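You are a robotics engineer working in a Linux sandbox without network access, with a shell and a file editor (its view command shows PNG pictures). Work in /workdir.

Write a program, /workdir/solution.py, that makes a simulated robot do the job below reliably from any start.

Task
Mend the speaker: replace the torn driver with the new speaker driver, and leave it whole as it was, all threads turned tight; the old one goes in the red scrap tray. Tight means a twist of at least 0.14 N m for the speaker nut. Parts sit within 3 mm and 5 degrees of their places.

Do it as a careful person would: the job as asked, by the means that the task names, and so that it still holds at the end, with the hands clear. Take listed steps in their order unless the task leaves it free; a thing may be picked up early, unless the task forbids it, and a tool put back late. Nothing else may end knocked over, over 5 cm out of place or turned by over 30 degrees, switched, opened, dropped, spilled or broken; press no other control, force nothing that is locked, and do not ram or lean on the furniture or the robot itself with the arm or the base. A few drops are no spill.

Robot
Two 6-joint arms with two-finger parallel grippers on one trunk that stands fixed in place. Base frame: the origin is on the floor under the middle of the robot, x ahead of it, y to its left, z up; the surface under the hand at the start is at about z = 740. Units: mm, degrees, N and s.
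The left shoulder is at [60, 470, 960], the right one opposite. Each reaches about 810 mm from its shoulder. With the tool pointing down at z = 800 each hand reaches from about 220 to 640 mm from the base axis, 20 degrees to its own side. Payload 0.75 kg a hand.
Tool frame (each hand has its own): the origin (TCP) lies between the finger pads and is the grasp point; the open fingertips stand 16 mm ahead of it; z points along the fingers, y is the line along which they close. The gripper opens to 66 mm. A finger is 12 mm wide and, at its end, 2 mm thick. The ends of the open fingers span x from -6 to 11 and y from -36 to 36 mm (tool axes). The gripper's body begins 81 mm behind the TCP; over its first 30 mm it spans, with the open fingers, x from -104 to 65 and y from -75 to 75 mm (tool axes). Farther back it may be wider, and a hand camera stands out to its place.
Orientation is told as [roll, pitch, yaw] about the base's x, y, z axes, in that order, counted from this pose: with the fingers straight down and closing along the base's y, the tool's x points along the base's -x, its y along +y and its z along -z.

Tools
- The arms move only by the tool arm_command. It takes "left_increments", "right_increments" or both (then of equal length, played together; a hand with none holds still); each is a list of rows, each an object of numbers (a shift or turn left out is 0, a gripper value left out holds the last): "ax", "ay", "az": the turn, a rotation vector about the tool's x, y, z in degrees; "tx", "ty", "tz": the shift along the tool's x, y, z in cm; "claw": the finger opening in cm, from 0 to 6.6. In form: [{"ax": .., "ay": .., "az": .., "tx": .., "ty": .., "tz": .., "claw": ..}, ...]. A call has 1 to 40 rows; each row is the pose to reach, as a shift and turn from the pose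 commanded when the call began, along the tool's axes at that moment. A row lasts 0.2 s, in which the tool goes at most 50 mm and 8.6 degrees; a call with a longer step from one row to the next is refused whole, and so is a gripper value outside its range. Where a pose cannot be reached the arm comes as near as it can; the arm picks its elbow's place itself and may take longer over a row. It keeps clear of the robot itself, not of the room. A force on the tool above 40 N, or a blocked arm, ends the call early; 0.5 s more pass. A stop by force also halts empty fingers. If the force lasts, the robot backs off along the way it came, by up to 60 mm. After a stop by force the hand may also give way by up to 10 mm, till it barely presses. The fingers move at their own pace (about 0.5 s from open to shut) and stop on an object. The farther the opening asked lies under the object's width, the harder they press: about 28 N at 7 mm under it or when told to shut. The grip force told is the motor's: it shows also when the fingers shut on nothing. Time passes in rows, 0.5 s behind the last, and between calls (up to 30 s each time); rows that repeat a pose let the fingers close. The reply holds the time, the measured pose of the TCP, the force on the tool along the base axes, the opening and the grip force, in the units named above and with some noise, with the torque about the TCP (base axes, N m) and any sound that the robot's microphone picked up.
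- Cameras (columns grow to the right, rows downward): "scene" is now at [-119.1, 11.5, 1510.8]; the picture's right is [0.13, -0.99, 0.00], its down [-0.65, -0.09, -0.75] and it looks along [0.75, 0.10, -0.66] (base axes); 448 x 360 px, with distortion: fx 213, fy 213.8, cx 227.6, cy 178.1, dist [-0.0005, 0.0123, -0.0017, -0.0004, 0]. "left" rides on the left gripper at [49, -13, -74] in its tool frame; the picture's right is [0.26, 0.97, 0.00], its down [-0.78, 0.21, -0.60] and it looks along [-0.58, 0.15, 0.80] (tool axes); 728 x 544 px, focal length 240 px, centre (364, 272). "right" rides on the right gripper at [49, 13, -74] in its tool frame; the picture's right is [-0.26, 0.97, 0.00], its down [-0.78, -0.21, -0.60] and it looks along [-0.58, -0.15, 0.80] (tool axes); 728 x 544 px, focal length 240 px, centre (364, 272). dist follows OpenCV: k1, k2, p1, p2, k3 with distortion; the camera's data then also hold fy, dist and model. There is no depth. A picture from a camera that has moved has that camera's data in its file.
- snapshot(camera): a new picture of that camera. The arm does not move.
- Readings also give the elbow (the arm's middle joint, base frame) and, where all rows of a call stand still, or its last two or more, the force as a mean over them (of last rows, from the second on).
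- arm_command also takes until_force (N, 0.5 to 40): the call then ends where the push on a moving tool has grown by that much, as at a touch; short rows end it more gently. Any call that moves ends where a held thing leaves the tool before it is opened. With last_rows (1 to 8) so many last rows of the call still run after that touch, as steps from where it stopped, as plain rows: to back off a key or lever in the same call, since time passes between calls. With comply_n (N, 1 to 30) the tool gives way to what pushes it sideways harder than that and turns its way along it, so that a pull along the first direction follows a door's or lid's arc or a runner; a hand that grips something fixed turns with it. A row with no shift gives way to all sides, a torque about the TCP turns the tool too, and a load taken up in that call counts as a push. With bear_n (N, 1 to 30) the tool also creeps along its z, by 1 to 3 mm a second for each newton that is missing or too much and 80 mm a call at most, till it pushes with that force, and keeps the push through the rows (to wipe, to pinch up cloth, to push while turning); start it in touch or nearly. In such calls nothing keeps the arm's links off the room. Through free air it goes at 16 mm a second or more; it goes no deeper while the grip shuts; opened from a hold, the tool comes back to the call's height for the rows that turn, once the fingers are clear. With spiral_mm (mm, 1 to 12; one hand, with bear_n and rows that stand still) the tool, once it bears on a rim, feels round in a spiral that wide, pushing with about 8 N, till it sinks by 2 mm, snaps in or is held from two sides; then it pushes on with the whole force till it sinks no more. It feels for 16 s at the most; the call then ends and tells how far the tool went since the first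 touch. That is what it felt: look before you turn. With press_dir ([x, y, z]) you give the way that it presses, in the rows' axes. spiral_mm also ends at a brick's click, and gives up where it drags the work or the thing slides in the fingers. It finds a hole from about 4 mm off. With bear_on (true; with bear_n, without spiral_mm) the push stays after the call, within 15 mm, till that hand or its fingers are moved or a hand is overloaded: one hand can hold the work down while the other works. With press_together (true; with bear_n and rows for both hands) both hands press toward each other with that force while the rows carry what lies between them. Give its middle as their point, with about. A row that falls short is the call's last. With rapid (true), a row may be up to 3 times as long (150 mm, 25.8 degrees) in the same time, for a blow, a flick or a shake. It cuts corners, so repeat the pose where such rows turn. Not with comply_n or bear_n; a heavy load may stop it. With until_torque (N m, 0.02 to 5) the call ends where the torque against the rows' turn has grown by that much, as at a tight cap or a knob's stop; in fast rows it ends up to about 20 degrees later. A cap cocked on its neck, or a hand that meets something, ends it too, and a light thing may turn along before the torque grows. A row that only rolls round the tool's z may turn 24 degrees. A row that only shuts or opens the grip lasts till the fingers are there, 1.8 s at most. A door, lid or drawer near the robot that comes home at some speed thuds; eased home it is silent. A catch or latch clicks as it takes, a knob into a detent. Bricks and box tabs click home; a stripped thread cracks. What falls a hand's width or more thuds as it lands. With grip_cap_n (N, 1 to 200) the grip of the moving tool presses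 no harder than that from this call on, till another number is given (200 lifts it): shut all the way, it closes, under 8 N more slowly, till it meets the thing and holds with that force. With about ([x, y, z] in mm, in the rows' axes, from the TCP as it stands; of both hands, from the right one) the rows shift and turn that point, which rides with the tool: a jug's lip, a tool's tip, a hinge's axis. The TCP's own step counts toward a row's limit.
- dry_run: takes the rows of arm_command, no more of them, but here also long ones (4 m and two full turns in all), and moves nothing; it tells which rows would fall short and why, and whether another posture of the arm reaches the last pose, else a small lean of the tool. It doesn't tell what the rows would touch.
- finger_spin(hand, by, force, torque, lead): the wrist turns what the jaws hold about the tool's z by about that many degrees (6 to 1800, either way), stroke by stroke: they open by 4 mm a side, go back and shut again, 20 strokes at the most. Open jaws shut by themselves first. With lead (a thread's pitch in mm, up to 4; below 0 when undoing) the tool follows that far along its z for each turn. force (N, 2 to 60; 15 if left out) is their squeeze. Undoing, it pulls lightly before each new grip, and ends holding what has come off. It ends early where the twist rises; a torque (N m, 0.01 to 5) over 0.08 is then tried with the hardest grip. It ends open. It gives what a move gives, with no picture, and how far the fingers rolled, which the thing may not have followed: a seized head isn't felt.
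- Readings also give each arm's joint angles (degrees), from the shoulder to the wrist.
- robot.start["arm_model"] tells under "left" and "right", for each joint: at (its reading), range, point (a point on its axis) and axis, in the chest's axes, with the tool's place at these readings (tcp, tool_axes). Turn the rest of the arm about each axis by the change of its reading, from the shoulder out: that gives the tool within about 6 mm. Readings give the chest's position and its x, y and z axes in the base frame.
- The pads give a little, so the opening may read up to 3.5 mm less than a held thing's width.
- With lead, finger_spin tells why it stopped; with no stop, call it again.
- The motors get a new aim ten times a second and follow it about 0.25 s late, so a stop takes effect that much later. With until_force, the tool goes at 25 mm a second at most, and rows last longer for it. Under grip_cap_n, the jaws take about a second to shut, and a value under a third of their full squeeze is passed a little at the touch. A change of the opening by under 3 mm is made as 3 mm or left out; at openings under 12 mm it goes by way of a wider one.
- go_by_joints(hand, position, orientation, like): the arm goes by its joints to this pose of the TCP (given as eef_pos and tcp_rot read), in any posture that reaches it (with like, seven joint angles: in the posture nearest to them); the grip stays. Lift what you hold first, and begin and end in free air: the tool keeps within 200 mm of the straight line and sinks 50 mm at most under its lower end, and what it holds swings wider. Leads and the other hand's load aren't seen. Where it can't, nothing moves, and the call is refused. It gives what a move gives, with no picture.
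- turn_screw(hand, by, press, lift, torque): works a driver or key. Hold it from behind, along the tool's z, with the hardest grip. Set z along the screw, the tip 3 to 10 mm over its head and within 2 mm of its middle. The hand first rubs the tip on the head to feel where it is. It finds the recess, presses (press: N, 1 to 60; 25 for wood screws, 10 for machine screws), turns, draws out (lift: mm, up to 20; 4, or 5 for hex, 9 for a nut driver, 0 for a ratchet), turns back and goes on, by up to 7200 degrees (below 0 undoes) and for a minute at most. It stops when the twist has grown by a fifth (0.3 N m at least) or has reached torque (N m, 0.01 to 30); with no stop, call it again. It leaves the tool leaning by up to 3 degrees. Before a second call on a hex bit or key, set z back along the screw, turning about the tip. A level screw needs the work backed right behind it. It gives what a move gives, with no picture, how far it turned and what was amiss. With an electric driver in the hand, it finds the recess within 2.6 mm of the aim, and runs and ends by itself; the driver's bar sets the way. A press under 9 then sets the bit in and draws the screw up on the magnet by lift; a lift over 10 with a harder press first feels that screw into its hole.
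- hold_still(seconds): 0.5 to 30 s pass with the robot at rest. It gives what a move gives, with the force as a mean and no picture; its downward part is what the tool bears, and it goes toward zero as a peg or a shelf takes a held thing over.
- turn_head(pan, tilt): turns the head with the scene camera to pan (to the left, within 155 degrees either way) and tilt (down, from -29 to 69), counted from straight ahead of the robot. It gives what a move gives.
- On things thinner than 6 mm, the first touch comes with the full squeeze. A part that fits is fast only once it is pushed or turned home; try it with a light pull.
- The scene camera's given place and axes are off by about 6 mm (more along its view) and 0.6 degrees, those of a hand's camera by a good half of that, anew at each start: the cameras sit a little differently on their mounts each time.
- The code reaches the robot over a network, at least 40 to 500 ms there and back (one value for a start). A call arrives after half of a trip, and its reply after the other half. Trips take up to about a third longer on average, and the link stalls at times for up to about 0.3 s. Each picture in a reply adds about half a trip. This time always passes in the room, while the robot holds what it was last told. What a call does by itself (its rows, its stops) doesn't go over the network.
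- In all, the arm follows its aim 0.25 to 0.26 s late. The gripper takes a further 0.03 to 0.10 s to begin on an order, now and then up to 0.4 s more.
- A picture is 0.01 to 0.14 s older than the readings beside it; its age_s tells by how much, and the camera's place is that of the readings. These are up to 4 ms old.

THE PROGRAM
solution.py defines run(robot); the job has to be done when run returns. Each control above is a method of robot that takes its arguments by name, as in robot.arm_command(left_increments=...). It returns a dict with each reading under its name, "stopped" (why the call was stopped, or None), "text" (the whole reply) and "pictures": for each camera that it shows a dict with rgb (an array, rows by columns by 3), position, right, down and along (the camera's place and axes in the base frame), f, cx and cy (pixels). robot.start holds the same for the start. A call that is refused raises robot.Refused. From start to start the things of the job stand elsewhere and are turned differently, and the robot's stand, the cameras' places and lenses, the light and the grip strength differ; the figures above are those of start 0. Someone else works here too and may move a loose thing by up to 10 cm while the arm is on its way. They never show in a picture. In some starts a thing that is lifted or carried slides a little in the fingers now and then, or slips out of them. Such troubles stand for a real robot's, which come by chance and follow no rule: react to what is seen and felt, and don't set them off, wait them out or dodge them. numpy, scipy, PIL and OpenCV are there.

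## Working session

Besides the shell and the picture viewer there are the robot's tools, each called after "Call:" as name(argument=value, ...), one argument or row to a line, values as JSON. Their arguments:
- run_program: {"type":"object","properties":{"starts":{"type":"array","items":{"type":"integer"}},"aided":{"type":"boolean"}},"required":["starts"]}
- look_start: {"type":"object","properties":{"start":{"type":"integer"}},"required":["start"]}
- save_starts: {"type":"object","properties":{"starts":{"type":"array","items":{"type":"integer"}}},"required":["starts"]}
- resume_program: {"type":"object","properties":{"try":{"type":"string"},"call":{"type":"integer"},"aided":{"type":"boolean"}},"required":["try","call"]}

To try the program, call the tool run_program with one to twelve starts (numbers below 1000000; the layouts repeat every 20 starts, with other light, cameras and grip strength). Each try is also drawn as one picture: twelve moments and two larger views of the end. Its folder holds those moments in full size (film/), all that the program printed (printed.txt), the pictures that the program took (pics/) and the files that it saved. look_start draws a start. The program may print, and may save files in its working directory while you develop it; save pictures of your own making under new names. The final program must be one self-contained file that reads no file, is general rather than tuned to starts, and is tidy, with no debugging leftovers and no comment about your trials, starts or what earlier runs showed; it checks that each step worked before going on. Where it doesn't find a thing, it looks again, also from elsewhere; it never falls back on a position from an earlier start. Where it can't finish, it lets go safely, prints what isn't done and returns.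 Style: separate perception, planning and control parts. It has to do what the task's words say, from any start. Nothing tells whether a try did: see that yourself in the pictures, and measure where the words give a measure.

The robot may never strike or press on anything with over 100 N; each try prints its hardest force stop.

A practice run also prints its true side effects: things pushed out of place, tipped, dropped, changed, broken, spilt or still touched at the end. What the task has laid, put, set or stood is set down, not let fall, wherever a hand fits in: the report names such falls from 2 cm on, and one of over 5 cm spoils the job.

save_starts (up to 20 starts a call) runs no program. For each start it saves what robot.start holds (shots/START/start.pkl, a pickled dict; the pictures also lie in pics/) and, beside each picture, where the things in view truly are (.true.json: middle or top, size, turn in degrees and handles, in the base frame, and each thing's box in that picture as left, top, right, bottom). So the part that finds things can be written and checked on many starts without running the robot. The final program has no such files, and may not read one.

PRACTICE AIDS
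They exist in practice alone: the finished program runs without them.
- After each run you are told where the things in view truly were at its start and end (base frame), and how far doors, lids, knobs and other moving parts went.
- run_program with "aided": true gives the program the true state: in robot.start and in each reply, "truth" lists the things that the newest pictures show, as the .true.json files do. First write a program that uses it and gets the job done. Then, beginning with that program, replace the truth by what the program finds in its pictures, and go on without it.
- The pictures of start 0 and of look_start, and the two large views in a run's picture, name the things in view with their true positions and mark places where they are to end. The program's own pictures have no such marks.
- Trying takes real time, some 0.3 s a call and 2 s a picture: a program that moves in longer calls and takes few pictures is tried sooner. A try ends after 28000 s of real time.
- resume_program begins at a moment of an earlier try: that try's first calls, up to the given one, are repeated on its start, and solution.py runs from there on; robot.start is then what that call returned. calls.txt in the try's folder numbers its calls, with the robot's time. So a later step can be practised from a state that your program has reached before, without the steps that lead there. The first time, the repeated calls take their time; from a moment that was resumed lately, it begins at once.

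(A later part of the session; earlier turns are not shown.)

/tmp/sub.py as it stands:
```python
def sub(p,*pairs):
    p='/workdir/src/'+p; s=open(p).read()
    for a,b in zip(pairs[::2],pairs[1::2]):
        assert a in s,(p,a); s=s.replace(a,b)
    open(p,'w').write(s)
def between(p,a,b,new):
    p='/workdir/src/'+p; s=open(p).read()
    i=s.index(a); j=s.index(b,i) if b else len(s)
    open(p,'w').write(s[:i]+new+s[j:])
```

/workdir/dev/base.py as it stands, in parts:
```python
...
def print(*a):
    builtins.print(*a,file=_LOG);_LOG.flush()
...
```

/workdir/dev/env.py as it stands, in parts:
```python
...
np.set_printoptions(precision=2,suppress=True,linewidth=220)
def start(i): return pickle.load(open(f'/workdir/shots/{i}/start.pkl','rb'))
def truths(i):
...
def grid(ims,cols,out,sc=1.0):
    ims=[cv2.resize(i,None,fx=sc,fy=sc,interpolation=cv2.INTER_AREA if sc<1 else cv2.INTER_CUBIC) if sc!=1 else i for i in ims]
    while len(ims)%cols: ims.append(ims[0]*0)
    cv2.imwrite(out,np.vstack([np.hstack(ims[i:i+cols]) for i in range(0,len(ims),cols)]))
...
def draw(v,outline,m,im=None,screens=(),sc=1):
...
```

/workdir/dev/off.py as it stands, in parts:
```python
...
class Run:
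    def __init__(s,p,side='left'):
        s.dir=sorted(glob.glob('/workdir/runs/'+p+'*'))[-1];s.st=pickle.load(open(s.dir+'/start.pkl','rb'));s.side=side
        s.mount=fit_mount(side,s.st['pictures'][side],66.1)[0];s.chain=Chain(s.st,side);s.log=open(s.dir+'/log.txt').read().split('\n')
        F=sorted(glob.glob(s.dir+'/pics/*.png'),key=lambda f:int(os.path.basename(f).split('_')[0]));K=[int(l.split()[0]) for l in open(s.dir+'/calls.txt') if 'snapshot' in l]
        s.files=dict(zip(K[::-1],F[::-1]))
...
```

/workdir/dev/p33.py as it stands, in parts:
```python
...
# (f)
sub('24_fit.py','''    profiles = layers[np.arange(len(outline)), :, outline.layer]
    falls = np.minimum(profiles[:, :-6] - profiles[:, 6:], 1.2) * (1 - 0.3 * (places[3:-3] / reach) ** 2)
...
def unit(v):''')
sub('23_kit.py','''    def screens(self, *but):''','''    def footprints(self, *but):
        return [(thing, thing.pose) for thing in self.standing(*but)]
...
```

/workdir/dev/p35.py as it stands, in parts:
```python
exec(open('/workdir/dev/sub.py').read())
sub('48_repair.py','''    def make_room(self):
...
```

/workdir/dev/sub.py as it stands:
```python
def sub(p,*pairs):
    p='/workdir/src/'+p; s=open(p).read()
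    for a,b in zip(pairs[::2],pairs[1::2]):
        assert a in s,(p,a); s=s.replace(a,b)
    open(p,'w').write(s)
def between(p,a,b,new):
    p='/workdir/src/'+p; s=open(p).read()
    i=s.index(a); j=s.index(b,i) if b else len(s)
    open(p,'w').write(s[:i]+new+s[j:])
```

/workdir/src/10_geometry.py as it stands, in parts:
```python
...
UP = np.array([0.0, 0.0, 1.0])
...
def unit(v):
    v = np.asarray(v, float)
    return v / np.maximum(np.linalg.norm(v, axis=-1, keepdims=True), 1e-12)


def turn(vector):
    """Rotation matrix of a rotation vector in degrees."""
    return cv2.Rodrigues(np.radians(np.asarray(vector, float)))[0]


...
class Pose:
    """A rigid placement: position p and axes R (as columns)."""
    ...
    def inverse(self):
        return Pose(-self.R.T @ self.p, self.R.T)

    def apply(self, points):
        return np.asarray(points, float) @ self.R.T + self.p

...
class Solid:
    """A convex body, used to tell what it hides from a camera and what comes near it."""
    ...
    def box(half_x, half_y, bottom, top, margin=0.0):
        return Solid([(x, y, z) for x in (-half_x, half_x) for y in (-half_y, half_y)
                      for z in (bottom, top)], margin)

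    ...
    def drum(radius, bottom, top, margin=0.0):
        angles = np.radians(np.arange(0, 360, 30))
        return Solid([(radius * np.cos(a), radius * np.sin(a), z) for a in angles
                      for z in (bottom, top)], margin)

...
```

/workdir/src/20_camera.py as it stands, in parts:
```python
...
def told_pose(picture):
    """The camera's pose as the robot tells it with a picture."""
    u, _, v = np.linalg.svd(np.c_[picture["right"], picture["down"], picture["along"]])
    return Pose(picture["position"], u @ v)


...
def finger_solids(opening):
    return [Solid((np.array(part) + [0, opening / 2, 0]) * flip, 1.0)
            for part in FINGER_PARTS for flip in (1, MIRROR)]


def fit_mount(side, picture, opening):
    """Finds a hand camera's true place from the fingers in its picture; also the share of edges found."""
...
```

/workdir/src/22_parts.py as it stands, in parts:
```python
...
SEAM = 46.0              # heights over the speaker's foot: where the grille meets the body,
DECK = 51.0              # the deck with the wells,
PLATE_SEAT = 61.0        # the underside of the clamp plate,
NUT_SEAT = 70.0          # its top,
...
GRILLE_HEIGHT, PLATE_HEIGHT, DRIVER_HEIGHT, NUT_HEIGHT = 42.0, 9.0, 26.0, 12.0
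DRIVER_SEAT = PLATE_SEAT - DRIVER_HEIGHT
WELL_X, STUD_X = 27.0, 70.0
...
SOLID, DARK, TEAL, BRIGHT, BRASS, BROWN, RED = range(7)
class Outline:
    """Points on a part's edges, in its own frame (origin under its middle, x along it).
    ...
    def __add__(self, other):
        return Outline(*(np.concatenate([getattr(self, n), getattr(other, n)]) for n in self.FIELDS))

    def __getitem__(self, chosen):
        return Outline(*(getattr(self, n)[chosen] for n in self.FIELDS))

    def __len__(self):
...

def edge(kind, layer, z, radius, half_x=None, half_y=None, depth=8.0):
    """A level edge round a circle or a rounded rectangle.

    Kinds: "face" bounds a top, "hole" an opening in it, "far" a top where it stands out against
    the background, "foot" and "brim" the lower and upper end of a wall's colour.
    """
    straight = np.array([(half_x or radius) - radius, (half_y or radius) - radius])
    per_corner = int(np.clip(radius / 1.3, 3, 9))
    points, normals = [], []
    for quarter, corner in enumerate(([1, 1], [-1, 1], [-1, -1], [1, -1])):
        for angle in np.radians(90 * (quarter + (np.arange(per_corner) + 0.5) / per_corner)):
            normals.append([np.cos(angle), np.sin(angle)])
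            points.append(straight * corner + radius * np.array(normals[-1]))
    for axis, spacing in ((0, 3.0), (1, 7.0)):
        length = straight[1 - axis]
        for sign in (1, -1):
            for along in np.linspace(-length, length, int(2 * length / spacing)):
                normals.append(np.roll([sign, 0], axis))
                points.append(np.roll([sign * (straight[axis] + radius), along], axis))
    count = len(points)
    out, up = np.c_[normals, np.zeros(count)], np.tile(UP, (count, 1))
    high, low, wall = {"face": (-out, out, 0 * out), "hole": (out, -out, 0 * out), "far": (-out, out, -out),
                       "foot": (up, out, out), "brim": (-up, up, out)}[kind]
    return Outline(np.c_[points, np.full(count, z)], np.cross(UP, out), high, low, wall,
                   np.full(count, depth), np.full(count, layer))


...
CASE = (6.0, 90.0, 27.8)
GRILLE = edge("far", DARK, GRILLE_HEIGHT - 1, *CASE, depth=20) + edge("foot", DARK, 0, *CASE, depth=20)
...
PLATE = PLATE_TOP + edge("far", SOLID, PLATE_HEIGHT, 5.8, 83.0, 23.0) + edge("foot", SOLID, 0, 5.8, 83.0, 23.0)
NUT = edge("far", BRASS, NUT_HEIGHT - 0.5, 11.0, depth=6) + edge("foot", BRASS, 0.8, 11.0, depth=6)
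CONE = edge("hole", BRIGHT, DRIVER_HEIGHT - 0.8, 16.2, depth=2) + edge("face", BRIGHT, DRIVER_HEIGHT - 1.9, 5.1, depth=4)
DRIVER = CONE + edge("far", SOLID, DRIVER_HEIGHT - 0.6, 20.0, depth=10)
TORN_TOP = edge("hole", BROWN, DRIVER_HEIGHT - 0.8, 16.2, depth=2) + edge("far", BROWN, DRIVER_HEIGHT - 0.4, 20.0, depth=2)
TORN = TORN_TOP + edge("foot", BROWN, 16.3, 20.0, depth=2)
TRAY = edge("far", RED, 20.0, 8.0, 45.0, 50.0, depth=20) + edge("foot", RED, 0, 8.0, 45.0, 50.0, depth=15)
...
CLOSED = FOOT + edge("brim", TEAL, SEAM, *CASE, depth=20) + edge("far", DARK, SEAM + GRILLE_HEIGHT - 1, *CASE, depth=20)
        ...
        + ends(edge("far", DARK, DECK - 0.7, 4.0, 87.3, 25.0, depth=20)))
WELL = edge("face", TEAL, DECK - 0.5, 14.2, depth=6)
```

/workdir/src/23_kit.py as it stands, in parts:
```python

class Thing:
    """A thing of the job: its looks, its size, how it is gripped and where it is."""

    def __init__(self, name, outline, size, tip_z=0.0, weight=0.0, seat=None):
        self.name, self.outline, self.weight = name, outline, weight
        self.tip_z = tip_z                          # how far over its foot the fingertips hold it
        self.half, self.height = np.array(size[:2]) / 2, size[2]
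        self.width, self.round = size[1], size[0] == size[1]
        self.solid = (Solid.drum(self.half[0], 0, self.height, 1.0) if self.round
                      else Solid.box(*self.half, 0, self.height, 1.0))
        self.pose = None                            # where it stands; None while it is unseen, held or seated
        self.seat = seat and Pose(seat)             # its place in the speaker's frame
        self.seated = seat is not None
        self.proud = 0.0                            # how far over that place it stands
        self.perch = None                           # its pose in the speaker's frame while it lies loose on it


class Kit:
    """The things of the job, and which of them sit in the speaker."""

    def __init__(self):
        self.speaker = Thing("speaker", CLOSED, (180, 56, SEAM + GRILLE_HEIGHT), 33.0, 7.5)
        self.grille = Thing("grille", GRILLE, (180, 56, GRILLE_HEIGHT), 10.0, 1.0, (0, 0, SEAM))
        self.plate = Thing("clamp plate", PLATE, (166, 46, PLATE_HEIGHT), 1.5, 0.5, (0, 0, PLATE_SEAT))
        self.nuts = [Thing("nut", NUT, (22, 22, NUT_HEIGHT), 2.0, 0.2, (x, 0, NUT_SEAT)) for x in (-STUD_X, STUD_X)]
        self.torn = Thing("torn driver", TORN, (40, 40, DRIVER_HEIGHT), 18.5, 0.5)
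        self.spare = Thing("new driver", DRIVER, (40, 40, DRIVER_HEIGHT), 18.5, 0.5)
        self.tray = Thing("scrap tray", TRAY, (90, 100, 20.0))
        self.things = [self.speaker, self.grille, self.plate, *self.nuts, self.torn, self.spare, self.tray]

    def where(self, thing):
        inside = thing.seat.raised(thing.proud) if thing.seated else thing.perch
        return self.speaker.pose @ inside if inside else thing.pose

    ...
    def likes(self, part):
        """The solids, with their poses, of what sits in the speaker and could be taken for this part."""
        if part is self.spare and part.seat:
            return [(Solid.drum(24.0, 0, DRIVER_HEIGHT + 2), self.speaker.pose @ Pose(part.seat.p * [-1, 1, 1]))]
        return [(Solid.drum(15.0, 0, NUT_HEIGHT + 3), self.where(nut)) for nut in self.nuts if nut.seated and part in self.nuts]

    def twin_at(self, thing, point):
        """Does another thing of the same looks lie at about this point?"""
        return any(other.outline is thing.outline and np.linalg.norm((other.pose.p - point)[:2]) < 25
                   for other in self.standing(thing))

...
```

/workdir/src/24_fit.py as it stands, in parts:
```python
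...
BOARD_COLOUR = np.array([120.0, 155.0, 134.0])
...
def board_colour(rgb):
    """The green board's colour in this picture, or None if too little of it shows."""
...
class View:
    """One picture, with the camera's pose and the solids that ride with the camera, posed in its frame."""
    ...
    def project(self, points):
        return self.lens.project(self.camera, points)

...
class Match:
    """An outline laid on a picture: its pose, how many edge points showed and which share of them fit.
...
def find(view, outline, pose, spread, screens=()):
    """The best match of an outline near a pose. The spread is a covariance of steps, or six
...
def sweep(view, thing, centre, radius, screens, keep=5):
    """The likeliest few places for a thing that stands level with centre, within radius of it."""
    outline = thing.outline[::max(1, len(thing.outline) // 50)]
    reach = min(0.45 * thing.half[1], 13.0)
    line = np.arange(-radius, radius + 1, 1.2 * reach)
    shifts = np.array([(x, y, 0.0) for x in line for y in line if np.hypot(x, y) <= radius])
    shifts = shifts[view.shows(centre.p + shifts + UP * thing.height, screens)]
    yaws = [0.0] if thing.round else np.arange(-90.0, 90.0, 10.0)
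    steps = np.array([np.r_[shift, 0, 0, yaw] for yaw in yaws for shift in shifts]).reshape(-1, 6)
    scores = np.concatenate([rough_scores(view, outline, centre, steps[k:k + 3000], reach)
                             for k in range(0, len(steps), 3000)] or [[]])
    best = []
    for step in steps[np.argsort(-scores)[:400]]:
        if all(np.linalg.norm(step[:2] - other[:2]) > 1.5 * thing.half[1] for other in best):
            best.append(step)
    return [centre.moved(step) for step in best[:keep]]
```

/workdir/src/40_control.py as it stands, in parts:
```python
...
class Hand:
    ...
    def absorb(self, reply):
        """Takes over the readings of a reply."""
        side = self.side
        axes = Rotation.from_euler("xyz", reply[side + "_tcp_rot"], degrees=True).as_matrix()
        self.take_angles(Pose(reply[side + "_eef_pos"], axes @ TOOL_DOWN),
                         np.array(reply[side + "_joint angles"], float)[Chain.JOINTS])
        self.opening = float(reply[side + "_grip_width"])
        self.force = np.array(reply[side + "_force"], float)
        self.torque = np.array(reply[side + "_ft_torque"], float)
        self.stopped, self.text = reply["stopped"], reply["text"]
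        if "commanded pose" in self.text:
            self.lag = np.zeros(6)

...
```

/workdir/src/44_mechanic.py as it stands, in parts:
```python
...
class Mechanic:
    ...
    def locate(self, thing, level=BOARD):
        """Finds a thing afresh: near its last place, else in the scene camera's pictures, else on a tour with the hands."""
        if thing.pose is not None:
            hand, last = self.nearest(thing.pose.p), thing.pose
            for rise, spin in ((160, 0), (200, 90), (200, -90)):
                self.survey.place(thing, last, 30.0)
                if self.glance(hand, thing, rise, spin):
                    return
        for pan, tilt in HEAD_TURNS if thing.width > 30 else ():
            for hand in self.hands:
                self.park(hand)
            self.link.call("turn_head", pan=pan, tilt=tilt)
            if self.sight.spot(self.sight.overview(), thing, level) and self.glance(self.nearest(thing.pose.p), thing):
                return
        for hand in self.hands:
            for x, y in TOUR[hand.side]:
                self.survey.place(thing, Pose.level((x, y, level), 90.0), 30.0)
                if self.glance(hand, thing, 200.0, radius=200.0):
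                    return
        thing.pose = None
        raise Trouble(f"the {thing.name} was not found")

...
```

View /workdir/pics/a.png

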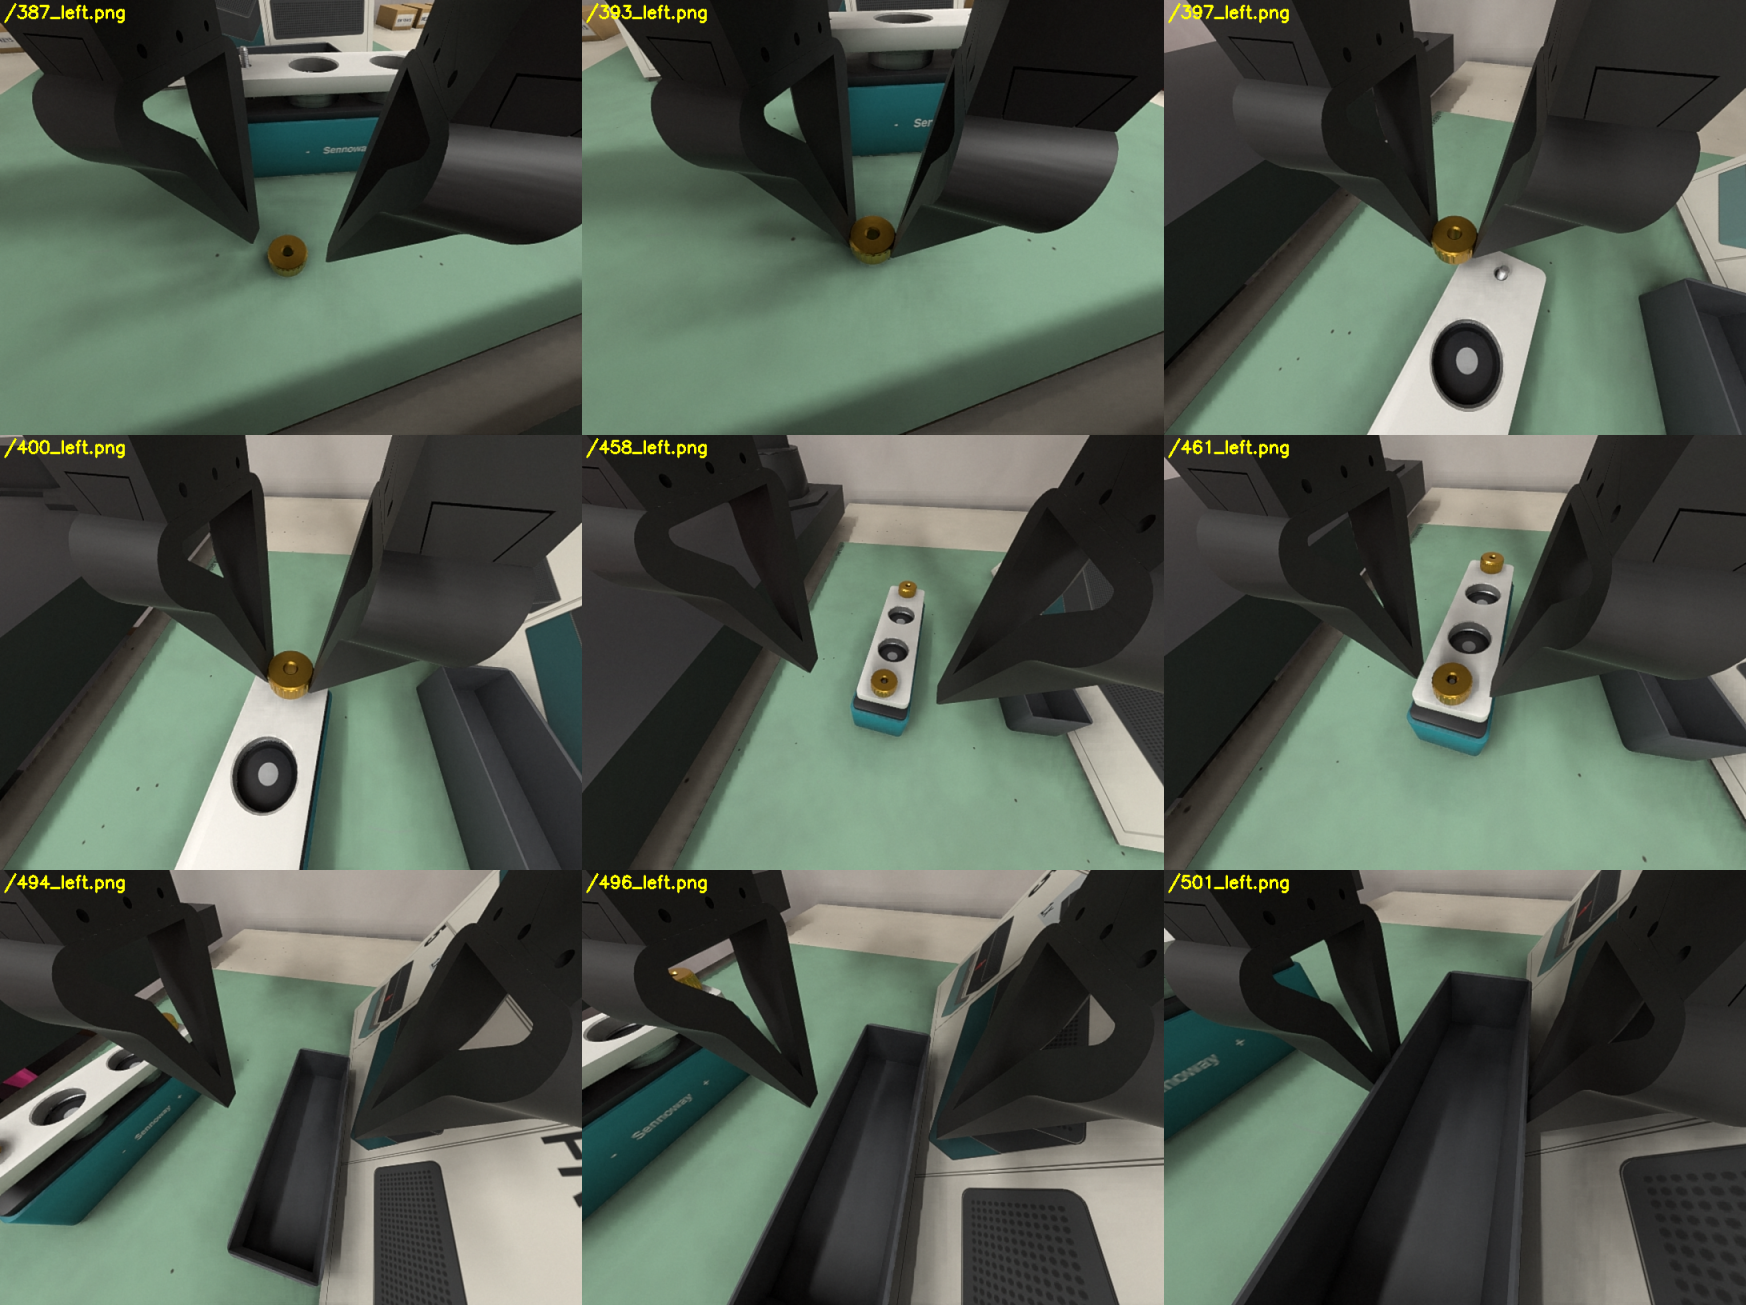

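```bash
cd /workdir && cp -r src src_bak7 && cat > /tmp/e1.py <<'E'
exec(open('/workdir/dev/sub.py').read())
sub('22_parts.py',
'''        return Outline(*(getattr(self, n)[chosen] for n in self.FIELDS))
''','''        return type(self)(*(getattr(self, n)[chosen] for n in self.FIELDS))
''',
'''def edge(kind,''','''class Silhouette(Outline):
    """The edges of a convex body; each counts where it parts a face that is seen from one that is not."""

    def faces(self, eye):
        towards = np.asarray(eye)[..., None, :] - self.points
        return np.abs((towards * self.low).sum(axis=-1)) < np.abs((towards * self.wall).sum(axis=-1))


def silhouette(rims, pose):
    """The silhouette of the hull round some rims in a pose, as far as its edges keep to one colour."""
    corners, rows = pose.apply(rims.points), []
    hull = ConvexHull(corners)
    for face, k in np.argwhere(hull.neighbors > np.arange(len(hull.neighbors))[:, None]):
        a, b = np.delete(hull.simplices[face], k)
        one, other = hull.equations[[face, hull.neighbors[face, k]], :3]
        if one @ other < 0.999 and rims.layer[a] == rims.layer[b]:
            way, out = corners[b] - corners[a], one + other
            count = int(np.linalg.norm(way) / 7) + 1
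            rows += [(corners[a] + way * (n + 0.5) / count, unit(way), -unit(out), unit(out),
                      (one - other) / np.linalg.norm(out), rims.depth[a], rims.layer[a]) for n in range(count)]
    return Silhouette(*map(np.array, zip(*rows)))[np.random.default_rng(0).permutation(len(rows))]


def edge(kind,''',
'''WELL = edge("face", TEAL, DECK - 0.5, 14.2, depth=6)''',
'''WELL = edge("face", TEAL, DECK - 0.5, 14.2, depth=6)


class Shape:
    """A way in which a thing can lie: its looks, its size and how far over its foot the fingertips hold it.

    A tipped thing comes onto its next shape by a swing about its y axis.
    """

    def __init__(self, outline, size, tip_z=0.0, swing=0.0, then=None, veer=0.0):
        self.outline, self.tip_z = outline, tip_z
        self.swing, self.then, self.veer = swing, then, veer    # veer: how the next shape is turned against this one
        self.half, self.height = np.array(size[:2]) / 2, size[2]
        self.width, self.round = size[1], size[0] == size[1]
        self.period = 360.0 if isinstance(outline, Silhouette) else 180.0
        self.solid = (Solid.drum(self.half[0], 0, self.height, 1.0) if self.round
                      else Solid.box(*self.half, 0, self.height, 1.0))


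def toppled(rims, rotation, middle, *handling, **more):
    """The shape of a part that has toppled by this rotation, centred under a point of its axis."""
    axes = turn(rotation)
    pose = Pose(-np.r_[middle * axes[:2, 2], (rims.points @ axes[2]).min()], axes)
    return Shape(silhouette(rims, pose), np.abs(pose.apply(rims.points)).max(axis=0) * [2, 2, 1], *handling, **more)


def driver_shapes(outline, flange):
    """A driver stands on its magnet, lies on its side or rests on its flange, which has this colour."""
    upright = Shape(outline, (40, 40, DRIVER_HEIGHT), 18.5)
    rims = edge("face", flange, 25.4, 20.0) + edge("face", flange, 16.3, 20.0) + edge("face", DARK, 0, 13.7)
    side = toppled(rims, (0, -69, 0), 21.0, 10.5, 69.0, upright)
    flipped = edge("foot", flange, 0.5, 20.0) + edge("far", DARK, DRIVER_HEIGHT, 13.7) + edge("foot", DARK, 9.7, 13.7, depth=5)
    return [upright, side, Shape(flipped, (40, 40, DRIVER_HEIGHT), 1.5, 90.0, side)]


def nut_shapes():
    upright = Shape(NUT, (22, 22, NUT_HEIGHT), 2.0)
    rims = edge("face", BRASS, 0.5, 11.0, depth=5) + edge("face", BRASS, NUT_HEIGHT - 0.5, 11.0, depth=5)
    return [upright, toppled(rims, (0, -90, 0), NUT_HEIGHT / 2, 7.0, 65.0, upright)]


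def grille_shapes():
    """The grille gets back on its rim by way of its end; from its back and from its side alike."""
    upright = Shape(GRILLE, (180, 56, GRILLE_HEIGHT), 10.0)
    rims = edge("face", DARK, 0, *CASE, depth=20) + edge("face", DARK, GRILLE_HEIGHT - 0.5, *CASE, depth=20)
    end = toppled(rims, (0, -90, 0), GRILLE_HEIGHT / 2, 140.0, 90.0, upright)
    return [upright, Shape(GRILLE, (180, 56, GRILLE_HEIGHT), 25.0, 90.0, end),
            toppled(rims, (90, 0, 0), GRILLE_HEIGHT / 2, 38.0, 90.0, end, veer=90.0), end]''')
between('23_kit.py','class Thing:','    def where(', '''class Thing:
    """A thing of the job: how it lies and where it is. It has the attributes of its present shape."""

    def __init__(self, name, shapes, weight=0.0, seat=None):
        self.name, self.shapes, self.weight = name, shapes, weight
        self.lie(shapes[0])
        self.fallen = False                         # may it lie in any of its shapes?
        self.pose = None                            # where it stands; None while it is unseen, held or seated
        self.seat = seat and Pose(seat)             # its place in the speaker's frame
        self.seated = seat is not None
        self.proud = 0.0                            # how far over that place it stands
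        self.perch = None                           # its pose in the speaker's frame while it lies loose on it

    def lie(self, shape):
        vars(self).update(vars(shape), shape=shape)


class Kit:
    """The things of the job, and which of them sit in the speaker."""

    def __init__(self):
        self.speaker = Thing("speaker", [Shape(CLOSED, (180, 56, SEAM + GRILLE_HEIGHT), 33.0)], 7.5)
        self.grille = Thing("grille", grille_shapes(), 1.0, (0, 0, SEAM))
        self.plate = Thing("clamp plate", [Shape(PLATE, (166, 46, PLATE_HEIGHT), 1.5)], 0.5, (0, 0, PLATE_SEAT))
        self.nuts = [Thing("nut", nut_shapes(), 0.2, (x, 0, NUT_SEAT)) for x in (-STUD_X, STUD_X)]
        self.torn = Thing("torn driver", driver_shapes(TORN, BROWN), 0.5)
        self.spare = Thing("new driver", driver_shapes(DRIVER, SOLID), 0.5)
        self.tray = Thing("scrap tray", [Shape(TRAY, (90, 100, 20.0))])
        self.things = [self.speaker, self.grille, self.plate, *self.nuts, self.torn, self.spare, self.tray]

''')
sub('23_kit.py','other.outline is thing.outline','other.name == thing.name',
'''        return [(Solid.drum(15.0, 0, NUT_HEIGHT + 3), self.where(nut)) for nut in self.nuts if nut.seated and part in self.nuts]''',
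'''        return [(Solid.drum(15.0, 0, NUT_HEIGHT + 3), self.where(nut)) for nut in self.nuts
                if nut.seated and nut is not part and part in self.nuts]''')
sub('24_fit.py','''    yaws = [0.0] if thing.round else np.arange(-90.0, 90.0, 10.0)''',
'''    yaws = [0.0] if thing.round else np.arange(-thing.period / 2, thing.period / 2, 10.0)''')
E
python3 /tmp/e1.py && cat > /tmp/t.py <<'E'
exec(open('/workdir/dev/env.py').read())
k=Kit()
for t in k.things:
    for s in t.shapes: print(t.name,len(s.outline),s.half*2,round(s.height,1),s.round,s.period,s.swing,s.outline.faces([100,30,200]).sum(), s.outline.points.min(0), s.outline.points.max(0))
E
python3 /tmp/t.py
```

```text
speaker 276 [180.  56.] 88.0 False 180.0 0.0 66 [-90.  -27.8   0. ] [90.  27.8 87. ]
grille 184 [180.  56.] 42.0 False 180.0 0.0 49 [-90.  -27.8   0. ] [90.  27.8 41. ]
grille 184 [180.  56.] 42.0 False 180.0 90.0 49 [-90.  -27.8   0. ] [90.  27.8 41. ]
grille 312 [180.  42.] 55.6 False 360.0 90.0 96 [-90.  -20.5   0. ] [90.  21.  55.6]
grille 312 [42.  55.6] 180.0 False 360.0 90.0 96 [-20.5 -27.8   0. ] [ 21.   27.8 180. ]
clamp plate 318 [166.  46.] 9.0 False 180.0 0.0 197 [-83. -23.   0.] [83. 23.  9.]
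nut 64 [22. 22.] 12.0 True 180.0 0.0 28 [-10.95 -10.95   0.8 ] [10.95 10.95 11.5 ]
nut 128 [11.   21.89] 21.9 False 360.0 65.0 36 [ -5.5  -10.95   0.  ] [ 5.5  10.95 21.89]
nut 64 [22. 22.] 12.0 True 180.0 0.0 28 [-10.95 -10.95   0.8 ] [10.95 10.95 11.5 ]
nut 128 [11.   21.89] 21.9 False 360.0 65.0 36 [ -5.5  -10.95   0.  ] [ 5.5  10.95 21.89]
torn driver 108 [40. 40.] 26.0 True 180.0 0.0 70 [-19.92 -19.92  16.3 ] [19.92 19.92 25.6 ]
torn driver 180 [48.99 39.85] 40.5 False 360.0 69.0 40 [-11.25 -19.92   0.  ] [24.5  19.92 40.46]
torn driver 108 [40. 40.] 26.0 True 180.0 90.0 47 [-19.92 -19.92   0.5 ] [19.92 19.92 26.  ]
new driver 84 [40. 40.] 26.0 True 180.0 0.0 67 [-19.92 -19.92  24.1 ] [19.92 19.92 25.4 ]
new driver 180 [48.99 39.85] 40.5 False 360.0 69.0 40 [-11.25 -19.92   0.  ] [24.5  19.92 40.46]
new driver 108 [40. 40.] 26.0 True 180.0 90.0 47 [-19.92 -19.92   0.5 ] [19.92 19.92 26.  ]
scrap tray 200 [ 90. 100.] 20.0 False 180.0 0.0 98 [-45. -50.   0.] [45. 50. 20.]
```

```bash
cd /workdir && cat > dev/tip.py <<'E'
exec(open('/workdir/dev/env.py').read())
def runview(run,f,w=65.8):
    d=glob.glob('/workdir/runs/'+run+'*')[0]
    st=pickle.load(open(d+'/start.pkl','rb'));side=f.split('_')[1]
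    key=(run,side)
    if key not in _M: _M[key]=fit_mount(side,st['pictures'][side],st[side+'_grip_width'])[0]
    p=json.load(open(f'{d}/pics/{f}.json'));p['rgb']=cv2.imread(f'{d}/pics/{f}.png')[:,:,::-1].copy()
    b=board_colour(p['rgb'])
    return View(p,told_pose(p),BOARD_COLOUR if b is None else b,[(s,_M[key].inverse()) for s in finger_solids(w)])
_M={}
def tryall(v,thing,near,radius=130,spread=(10,10,12,3,3,3),screens=()):
    out=[]
    for s in thing.shapes:
        t=time.time()
        sp=np.array(spread,float);sp[5]=0 if s.round else 540/s.half.max()
        ms=[find(v,s.outline,p,sp,screens) for p in sweep(v,s,near,radius,screens)]
        m=max(ms,key=lambda m:m.merit,default=Match(near));out.append(m)
        print('   ',thing.name,thing.shapes.index(s),f'merit {m.merit:.2f} n={m.count} share {m.share:.2f}',m.pose.p.round(),round(m.pose.yaw),round(m.pose.tilt,1),f'{time.time()-t:.1f}s')
    return out
def crop(v,shape,m,half=60,out=240):
    im=draw(v,shape.outline,m,sc=3);c=(v.project(m.pose.p+UP*shape.height/2)*3)
    im=cv2.getRectSubPix(im,(half*6,half*6),tuple(map(float,np.clip(c,0,np.array(im.shape[1::-1])-1))))
    im=cv2.rotate(cv2.resize(im,(out,out),interpolation=cv2.INTER_AREA),cv2.ROTATE_180);cv2.putText(im,f'{m.merit:.2f}',(3,16),0,.55,(0,255,255),2);return im
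E
cat > /tmp/t.py <<'E'
exec(open('/workdir/dev/tip.py').read())
k=Kit();ims=[]
for f in ['354_right','356_right','358_right','363_right','393_right','398_right','400_right','402_right']:
    v=runview('034_start93',f);print(f)
    ms=tryall(v,k.spare,Pose((300,-60,750)))
    ims+=[crop(v,s,m,35) for s,m in zip(k.spare.shapes,ms)]
grid(ims,6,'pics/a.png')
E
python3 /tmp/t.py
```

```text
354_right
    new driver 0 merit 0.40 n=66 share 0.44 [277.  44. 667.] 0 5.2 1.9s
    new driver 1 merit 0.59 n=40 share 0.68 [309. -67. 719.] 124 3.3 2.9s
    new driver 2 merit 0.59 n=45 share 0.67 [277.  44. 686.] 0 6.2 2.0s
356_right
    new driver 0 merit 0.44 n=66 share 0.48 [273.  34. 689.] 1 11.6 1.9s
    new driver 1 merit 0.57 n=40 share 0.65 [292. -51. 659.] -154 6.2 2.7s
    new driver 2 merit 0.74 n=17 share 1.00 [300. -60. 756.] 0 0.3 2.1s
358_right
    new driver 0 merit 0.42 n=65 share 0.46 [274.  29. 621.] -1 16.8 2.0s
    new driver 1 merit 0.72 n=40 share 0.82 [304. -70. 730.] 131 1.2 2.9s
    new driver 2 merit 0.70 n=31 share 0.84 [274.  31. 678.] 0 6.0 2.4s
363_right
    new driver 0 merit 0.40 n=62 share 0.44 [276.  42. 670.] 0 6.5 2.0s
    new driver 1 merit 0.46 n=40 share 0.53 [310. -21. 848.] 98 10.2 2.8s
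    new driver 2 merit 0.62 n=47 share 0.70 [276.  44. 684.] 0 4.9 2.2s
393_right
    new driver 0 merit 0.38 n=66 share 0.41 [300. -50. 699.] 0 6.0 2.2s
    new driver 1 merit 0.57 n=40 share 0.65 [309. -45. 709.] -139 7.4 2.6s
    new driver 2 merit 0.53 n=43 share 0.60 [295. -51. 725.] 0 5.5 2.2s
398_right
    new driver 0 merit 0.56 n=56 share 0.62 [310. -79. 745.] 2 21.6 2.1s
    new driver 1 merit 0.73 n=38 share 0.84 [357.  29. 741.] -81 10.3 2.7s
    new driver 2 merit 0.61 n=50 share 0.68 [246.  56. 673.] 0 7.7 2.3s
400_right
    new driver 0 merit 0.00 n=0 share 0.00 [300. -60. 750.] 0 0.0 0.0s
    new driver 1 merit 0.00 n=0 share 0.00 [300. -60. 750.] 0 0.0 0.0s
    new driver 2 merit 0.00 n=0 share 0.00 [300. -60. 750.] 0 0.0 0.0s
402_right
    new driver 0 merit 0.40 n=9 share 0.67 [323.  55. 766.] 0 3.4 2.0s
    new driver 1 merit 0.59 n=21 share 0.76 [356.  26. 727.] 18 8.2 1.4s
    new driver 2 merit 0.30 n=31 share 0.35 [368.   2. 761.] 0 2.7 1.7s
```

View /workdir/pics/a.png

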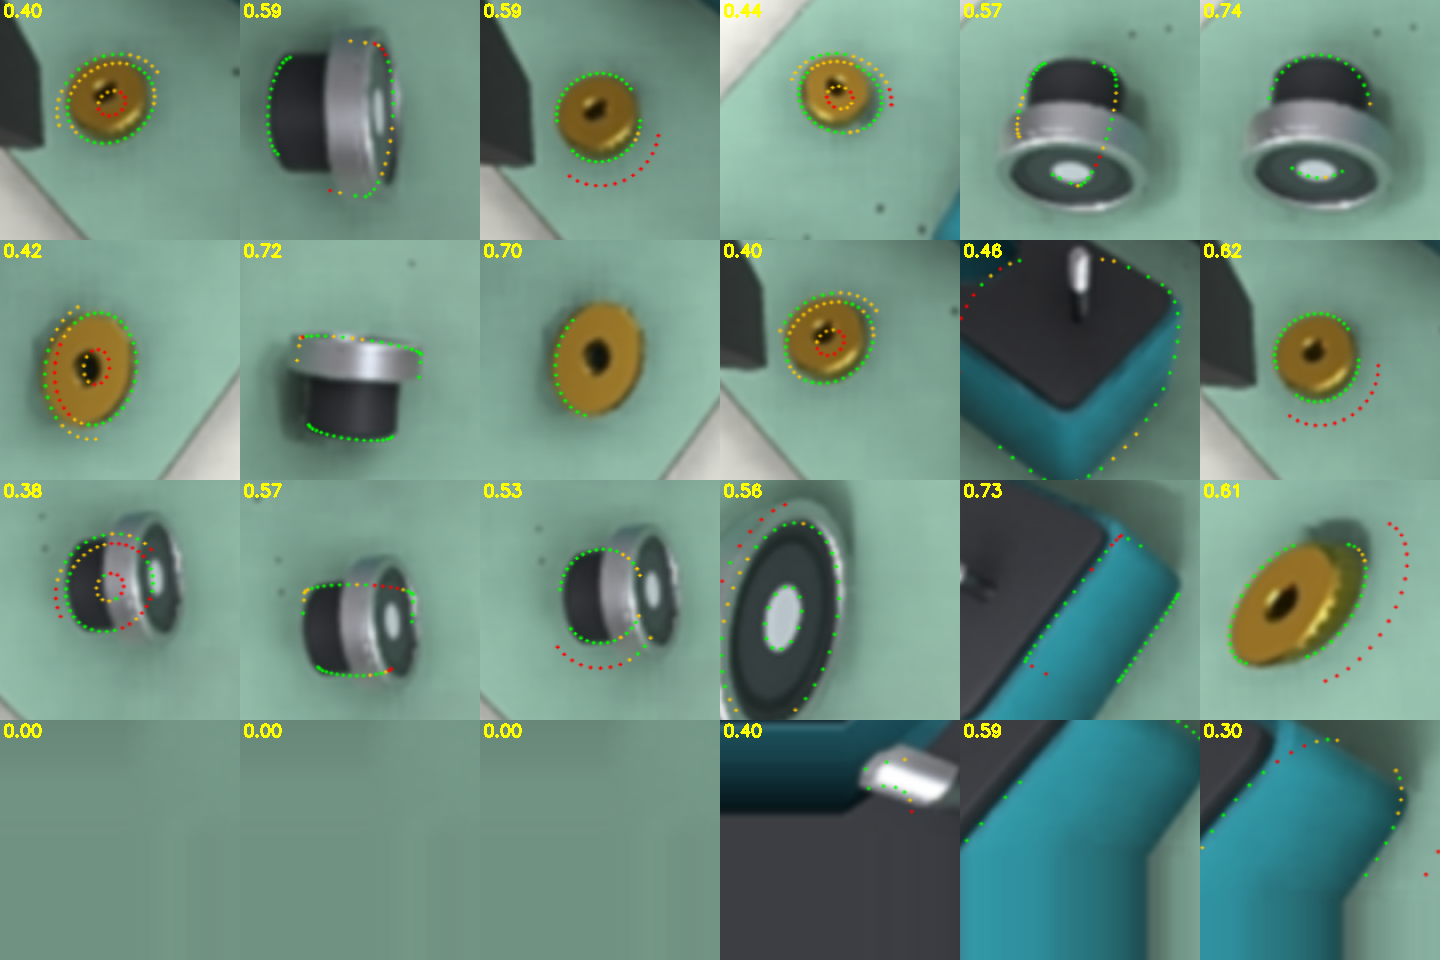

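```bash
cd /workdir && cat > /tmp/e2.py <<'E'
exec(open('/workdir/dev/sub.py').read())
between('22_parts.py','class Silhouette(Outline):','def edge(kind,','''class Silhouette(Outline):
    """The edges of convex pieces, for a part that may be seen from any side.

    An edge counts where it parts a face that is seen from one that is not, unless the sight
    comes from its blind side: a direction, and the cosine of the angle round that.
    """

    FIELDS = Outline.FIELDS + ("blind", "cosine")

    def faces(self, eye):
        towards = unit(np.asarray(eye)[..., None, :] - self.points)
        low, wall, blind = (np.einsum("...ni,ni->...n", towards, way) for way in (self.low, self.wall, self.blind))
        return (np.abs(low) < np.abs(wall)) & (blind < self.cosine)

    def posed(self, pose):
        moved = self[np.random.default_rng(0).permutation(len(self))]
        for name in ("points", "tangents", "high", "low", "wall", "blind"):
            setattr(moved, name, getattr(moved, name) @ pose.R.T)
        moved.points += pose.p
        return moved


def prism(layer, bottom, top, *section):
    """The silhouette of an upright piece; its section is given as for an edge."""
    corners, rows = np.vstack([edge("face", layer, z, *section).points for z in (bottom, top)]), []
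    hull = ConvexHull(corners)
    for face, k in np.argwhere(hull.neighbors > np.arange(len(hull.neighbors))[:, None]):
        start, end = corners[np.delete(hull.simplices[face], k)]
        one, other = hull.equations[[face, hull.neighbors[face, k]], :3]
        out, count = one + other, int(np.linalg.norm(end - start) / min(7.0, (top - bottom) / 3)) + 1
        if one @ other < 0.999:
            rows += [(start + (end - start) * (n + 0.5) / count, unit(end - start), -unit(out), unit(out),
                      (one - other) / np.linalg.norm(out), (top - bottom) / 2, layer, UP, 1.0) for n in range(count)]
    return Silhouette(*map(np.array, zip(*rows)))


def painted(outline):
    """Edges on a part's top, as a piece of its silhouette."""
    ups = np.tile(UP, (len(outline), 1))
    return Silhouette(outline.points, outline.tangents, outline.high, outline.low, 100 * ups,
                      outline.depth, outline.layer, -ups, np.full(len(ups), -0.35))


''')
sub('22_parts.py','return Outline(*(np.concatenate','return type(self)(*(np.concatenate')
between('22_parts.py','def toppled(',None,'''def toppled(silhouette, rotation, middle, *handling, **more):
    """The shape of a part that has toppled by this rotation, centred under a point of its axis."""
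    axes = turn(rotation)
    outline = silhouette.posed(Pose(-np.r_[middle * axes[:2, 2], (silhouette.points @ axes[2]).min()], axes))
    return Shape(outline, np.abs(outline.points).max(axis=0) * [2, 2, 1], *handling, **more)


def driver_shapes(outline, face, flange):
    """A driver stands on its magnet, lies on its side or rests on its flange, which has this colour."""
    size, magnet = (40, 40, DRIVER_HEIGHT), prism(DARK, 0, FLANGE, 13.7)
    magnet.cosine = np.sin(np.arctan2(FLANGE - magnet.points[:, 2] + 0.5, 12.0))
    upright = Shape(outline, size, 18.5)
    side = toppled(magnet + prism(flange, FLANGE, DRIVER_HEIGHT - 0.6, 20.0) + painted(face), (0, -69, 0), 21.0, 10.5, 69.0, upright)
    flipped = (edge("foot", flange, 0.5, 20.0) + edge("far", DARK, DRIVER_HEIGHT, 13.7)
               + edge("foot", DARK, DRIVER_HEIGHT - FLANGE, 13.7, depth=5))
    return [upright, side, Shape(flipped, size, 1.5, 90.0, side)]


def nut_shapes():
    upright = Shape(NUT, (22, 22, NUT_HEIGHT), 2.0)
    return [upright, toppled(prism(BRASS, 0.4, NUT_HEIGHT - 0.4, 11.0), (0, -90, 0), NUT_HEIGHT / 2, 7.0, 65.0, upright)]


def grille_shapes():
    """From its back and from its side alike, the grille gets onto its rim by way of its end."""
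    size, body = (180, 56, GRILLE_HEIGHT), prism(DARK, 0, GRILLE_HEIGHT - 0.5, *CASE)
    upright = Shape(GRILLE, size, 10.0)
    end = toppled(body, (0, -90, 0), GRILLE_HEIGHT / 2, 140.0, 90.0, upright)
    return [upright, Shape(GRILLE, size, 25.0, 90.0, end), toppled(body, (90, 0, 0), GRILLE_HEIGHT / 2, 38.0, 90.0, end, veer=90.0), end]
''')
sub('22_parts.py','edge("foot", BROWN, 16.3,','edge("foot", BROWN, FLANGE,','DRIVER_SEAT = PLATE_SEAT','FLANGE = 16.3            # where a driver\'s magnet ends and its flange begins\nDRIVER_SEAT = PLATE_SEAT')
sub('23_kit.py','driver_shapes(TORN, BROWN)','driver_shapes(TORN, TORN_FACE, BROWN)','driver_shapes(DRIVER, SOLID)','driver_shapes(DRIVER, CONE, SOLID)')
sub('22_parts.py','''TORN_TOP = edge("hole", BROWN, DRIVER_HEIGHT - 0.8, 16.2, depth=2) + edge("far"''','''TORN_FACE = edge("hole", BROWN, DRIVER_HEIGHT - 0.8, 16.2, depth=2)
TORN_TOP = TORN_FACE + edge("far"''')
E
python3 /tmp/e2.py; cat > /tmp/t.py <<'E'
exec(open('/workdir/dev/tip.py').read())
k=Kit();ims=[]
print([len(s.outline) for s in k.spare.shapes])
for f in ['354_right','356_right','358_right','363_right','393_right','398_right','350_left','407_right']:
    v=runview('034_start93',f);print(f)
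    ms=tryall(v,k.spare,Pose((300,-60,750)),45,(8,8,5,2,2,2))
    ims+=[crop(v,s,m,35) for s,m in zip(k.spare.shapes,ms)]
grid(ims,6,'pics/a.png')
E
python3 /tmp/t.py
```

```text
[84, 552, 108]
354_right
    new driver 0 merit 0.27 n=67 share 0.30 [296. -67. 741.] 0 2.4 1.8s
    new driver 1 merit 0.64 n=105 share 0.68 [306. -62. 723.] 137 9.9 1.8s
    new driver 2 merit 0.60 n=42 share 0.69 [277.  38. 701.] 0 10.5 1.8s
356_right
    new driver 0 merit 0.28 n=69 share 0.30 [303. -63. 769.] 0 1.3 1.8s
    new driver 1 merit 0.44 n=104 share 0.46 [289. -59. 737.] -30 5.6 1.4s
    new driver 2 merit 0.74 n=32 share 0.88 [300. -60. 756.] 0 1.1 1.7s
358_right
    new driver 0 merit 0.33 n=66 share 0.36 [295. -62. 729.] 0 4.1 1.7s
    new driver 1 merit 0.60 n=105 share 0.64 [302. -67. 740.] 133 2.8 1.6s
    new driver 2 merit 0.39 n=38 share 0.45 [295. -63. 744.] 0 2.0 2.0s
363_right
    new driver 0 merit 0.23 n=67 share 0.25 [296. -67. 742.] 0 1.8 1.9s
    new driver 1 merit 0.33 n=108 share 0.35 [304. -56. 722.] -89 5.3 1.4s
    new driver 2 merit 0.53 n=37 share 0.62 [297. -60. 744.] 0 0.6 1.9s
393_right
    new driver 0 merit 0.32 n=66 share 0.35 [293. -70. 756.] 0 1.2 1.9s
    new driver 1 merit 0.61 n=151 share 0.64 [303. -67. 745.] 134 2.1 1.4s
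    new driver 2 merit 0.55 n=41 share 0.63 [295. -52. 732.] 0 7.2 2.0s
398_right
    new driver 0 merit 0.45 n=56 share 0.50 [307. -75. 735.] 1 16.6 1.5s
    new driver 1 merit 0.52 n=113 share 0.55 [301. -71. 747.] 135 1.7 2.0s
    new driver 2 merit 0.57 n=40 share 0.65 [294. -61. 743.] 0 2.5 1.8s
350_left
    new driver 0 merit 0.24 n=66 share 0.26 [276.  15. 733.] 0 9.1 0.3s
    new driver 1 merit 0.00 n=0 share 0.00 [300. -60. 750.] 0 0.0 0.0s
    new driver 2 merit 0.20 n=45 share 0.22 [269.  15. 746.] 0 1.1 0.3s
407_right
    new driver 0 merit 0.28 n=66 share 0.30 [299. -62. 720.] 0 3.4 1.9s
    new driver 1 merit 0.57 n=103 share 0.60 [306. -68. 740.] 134 1.3 1.9s
    new driver 2 merit 0.57 n=34 share 0.68 [297. -60. 744.] 0 3.0 2.0s
```

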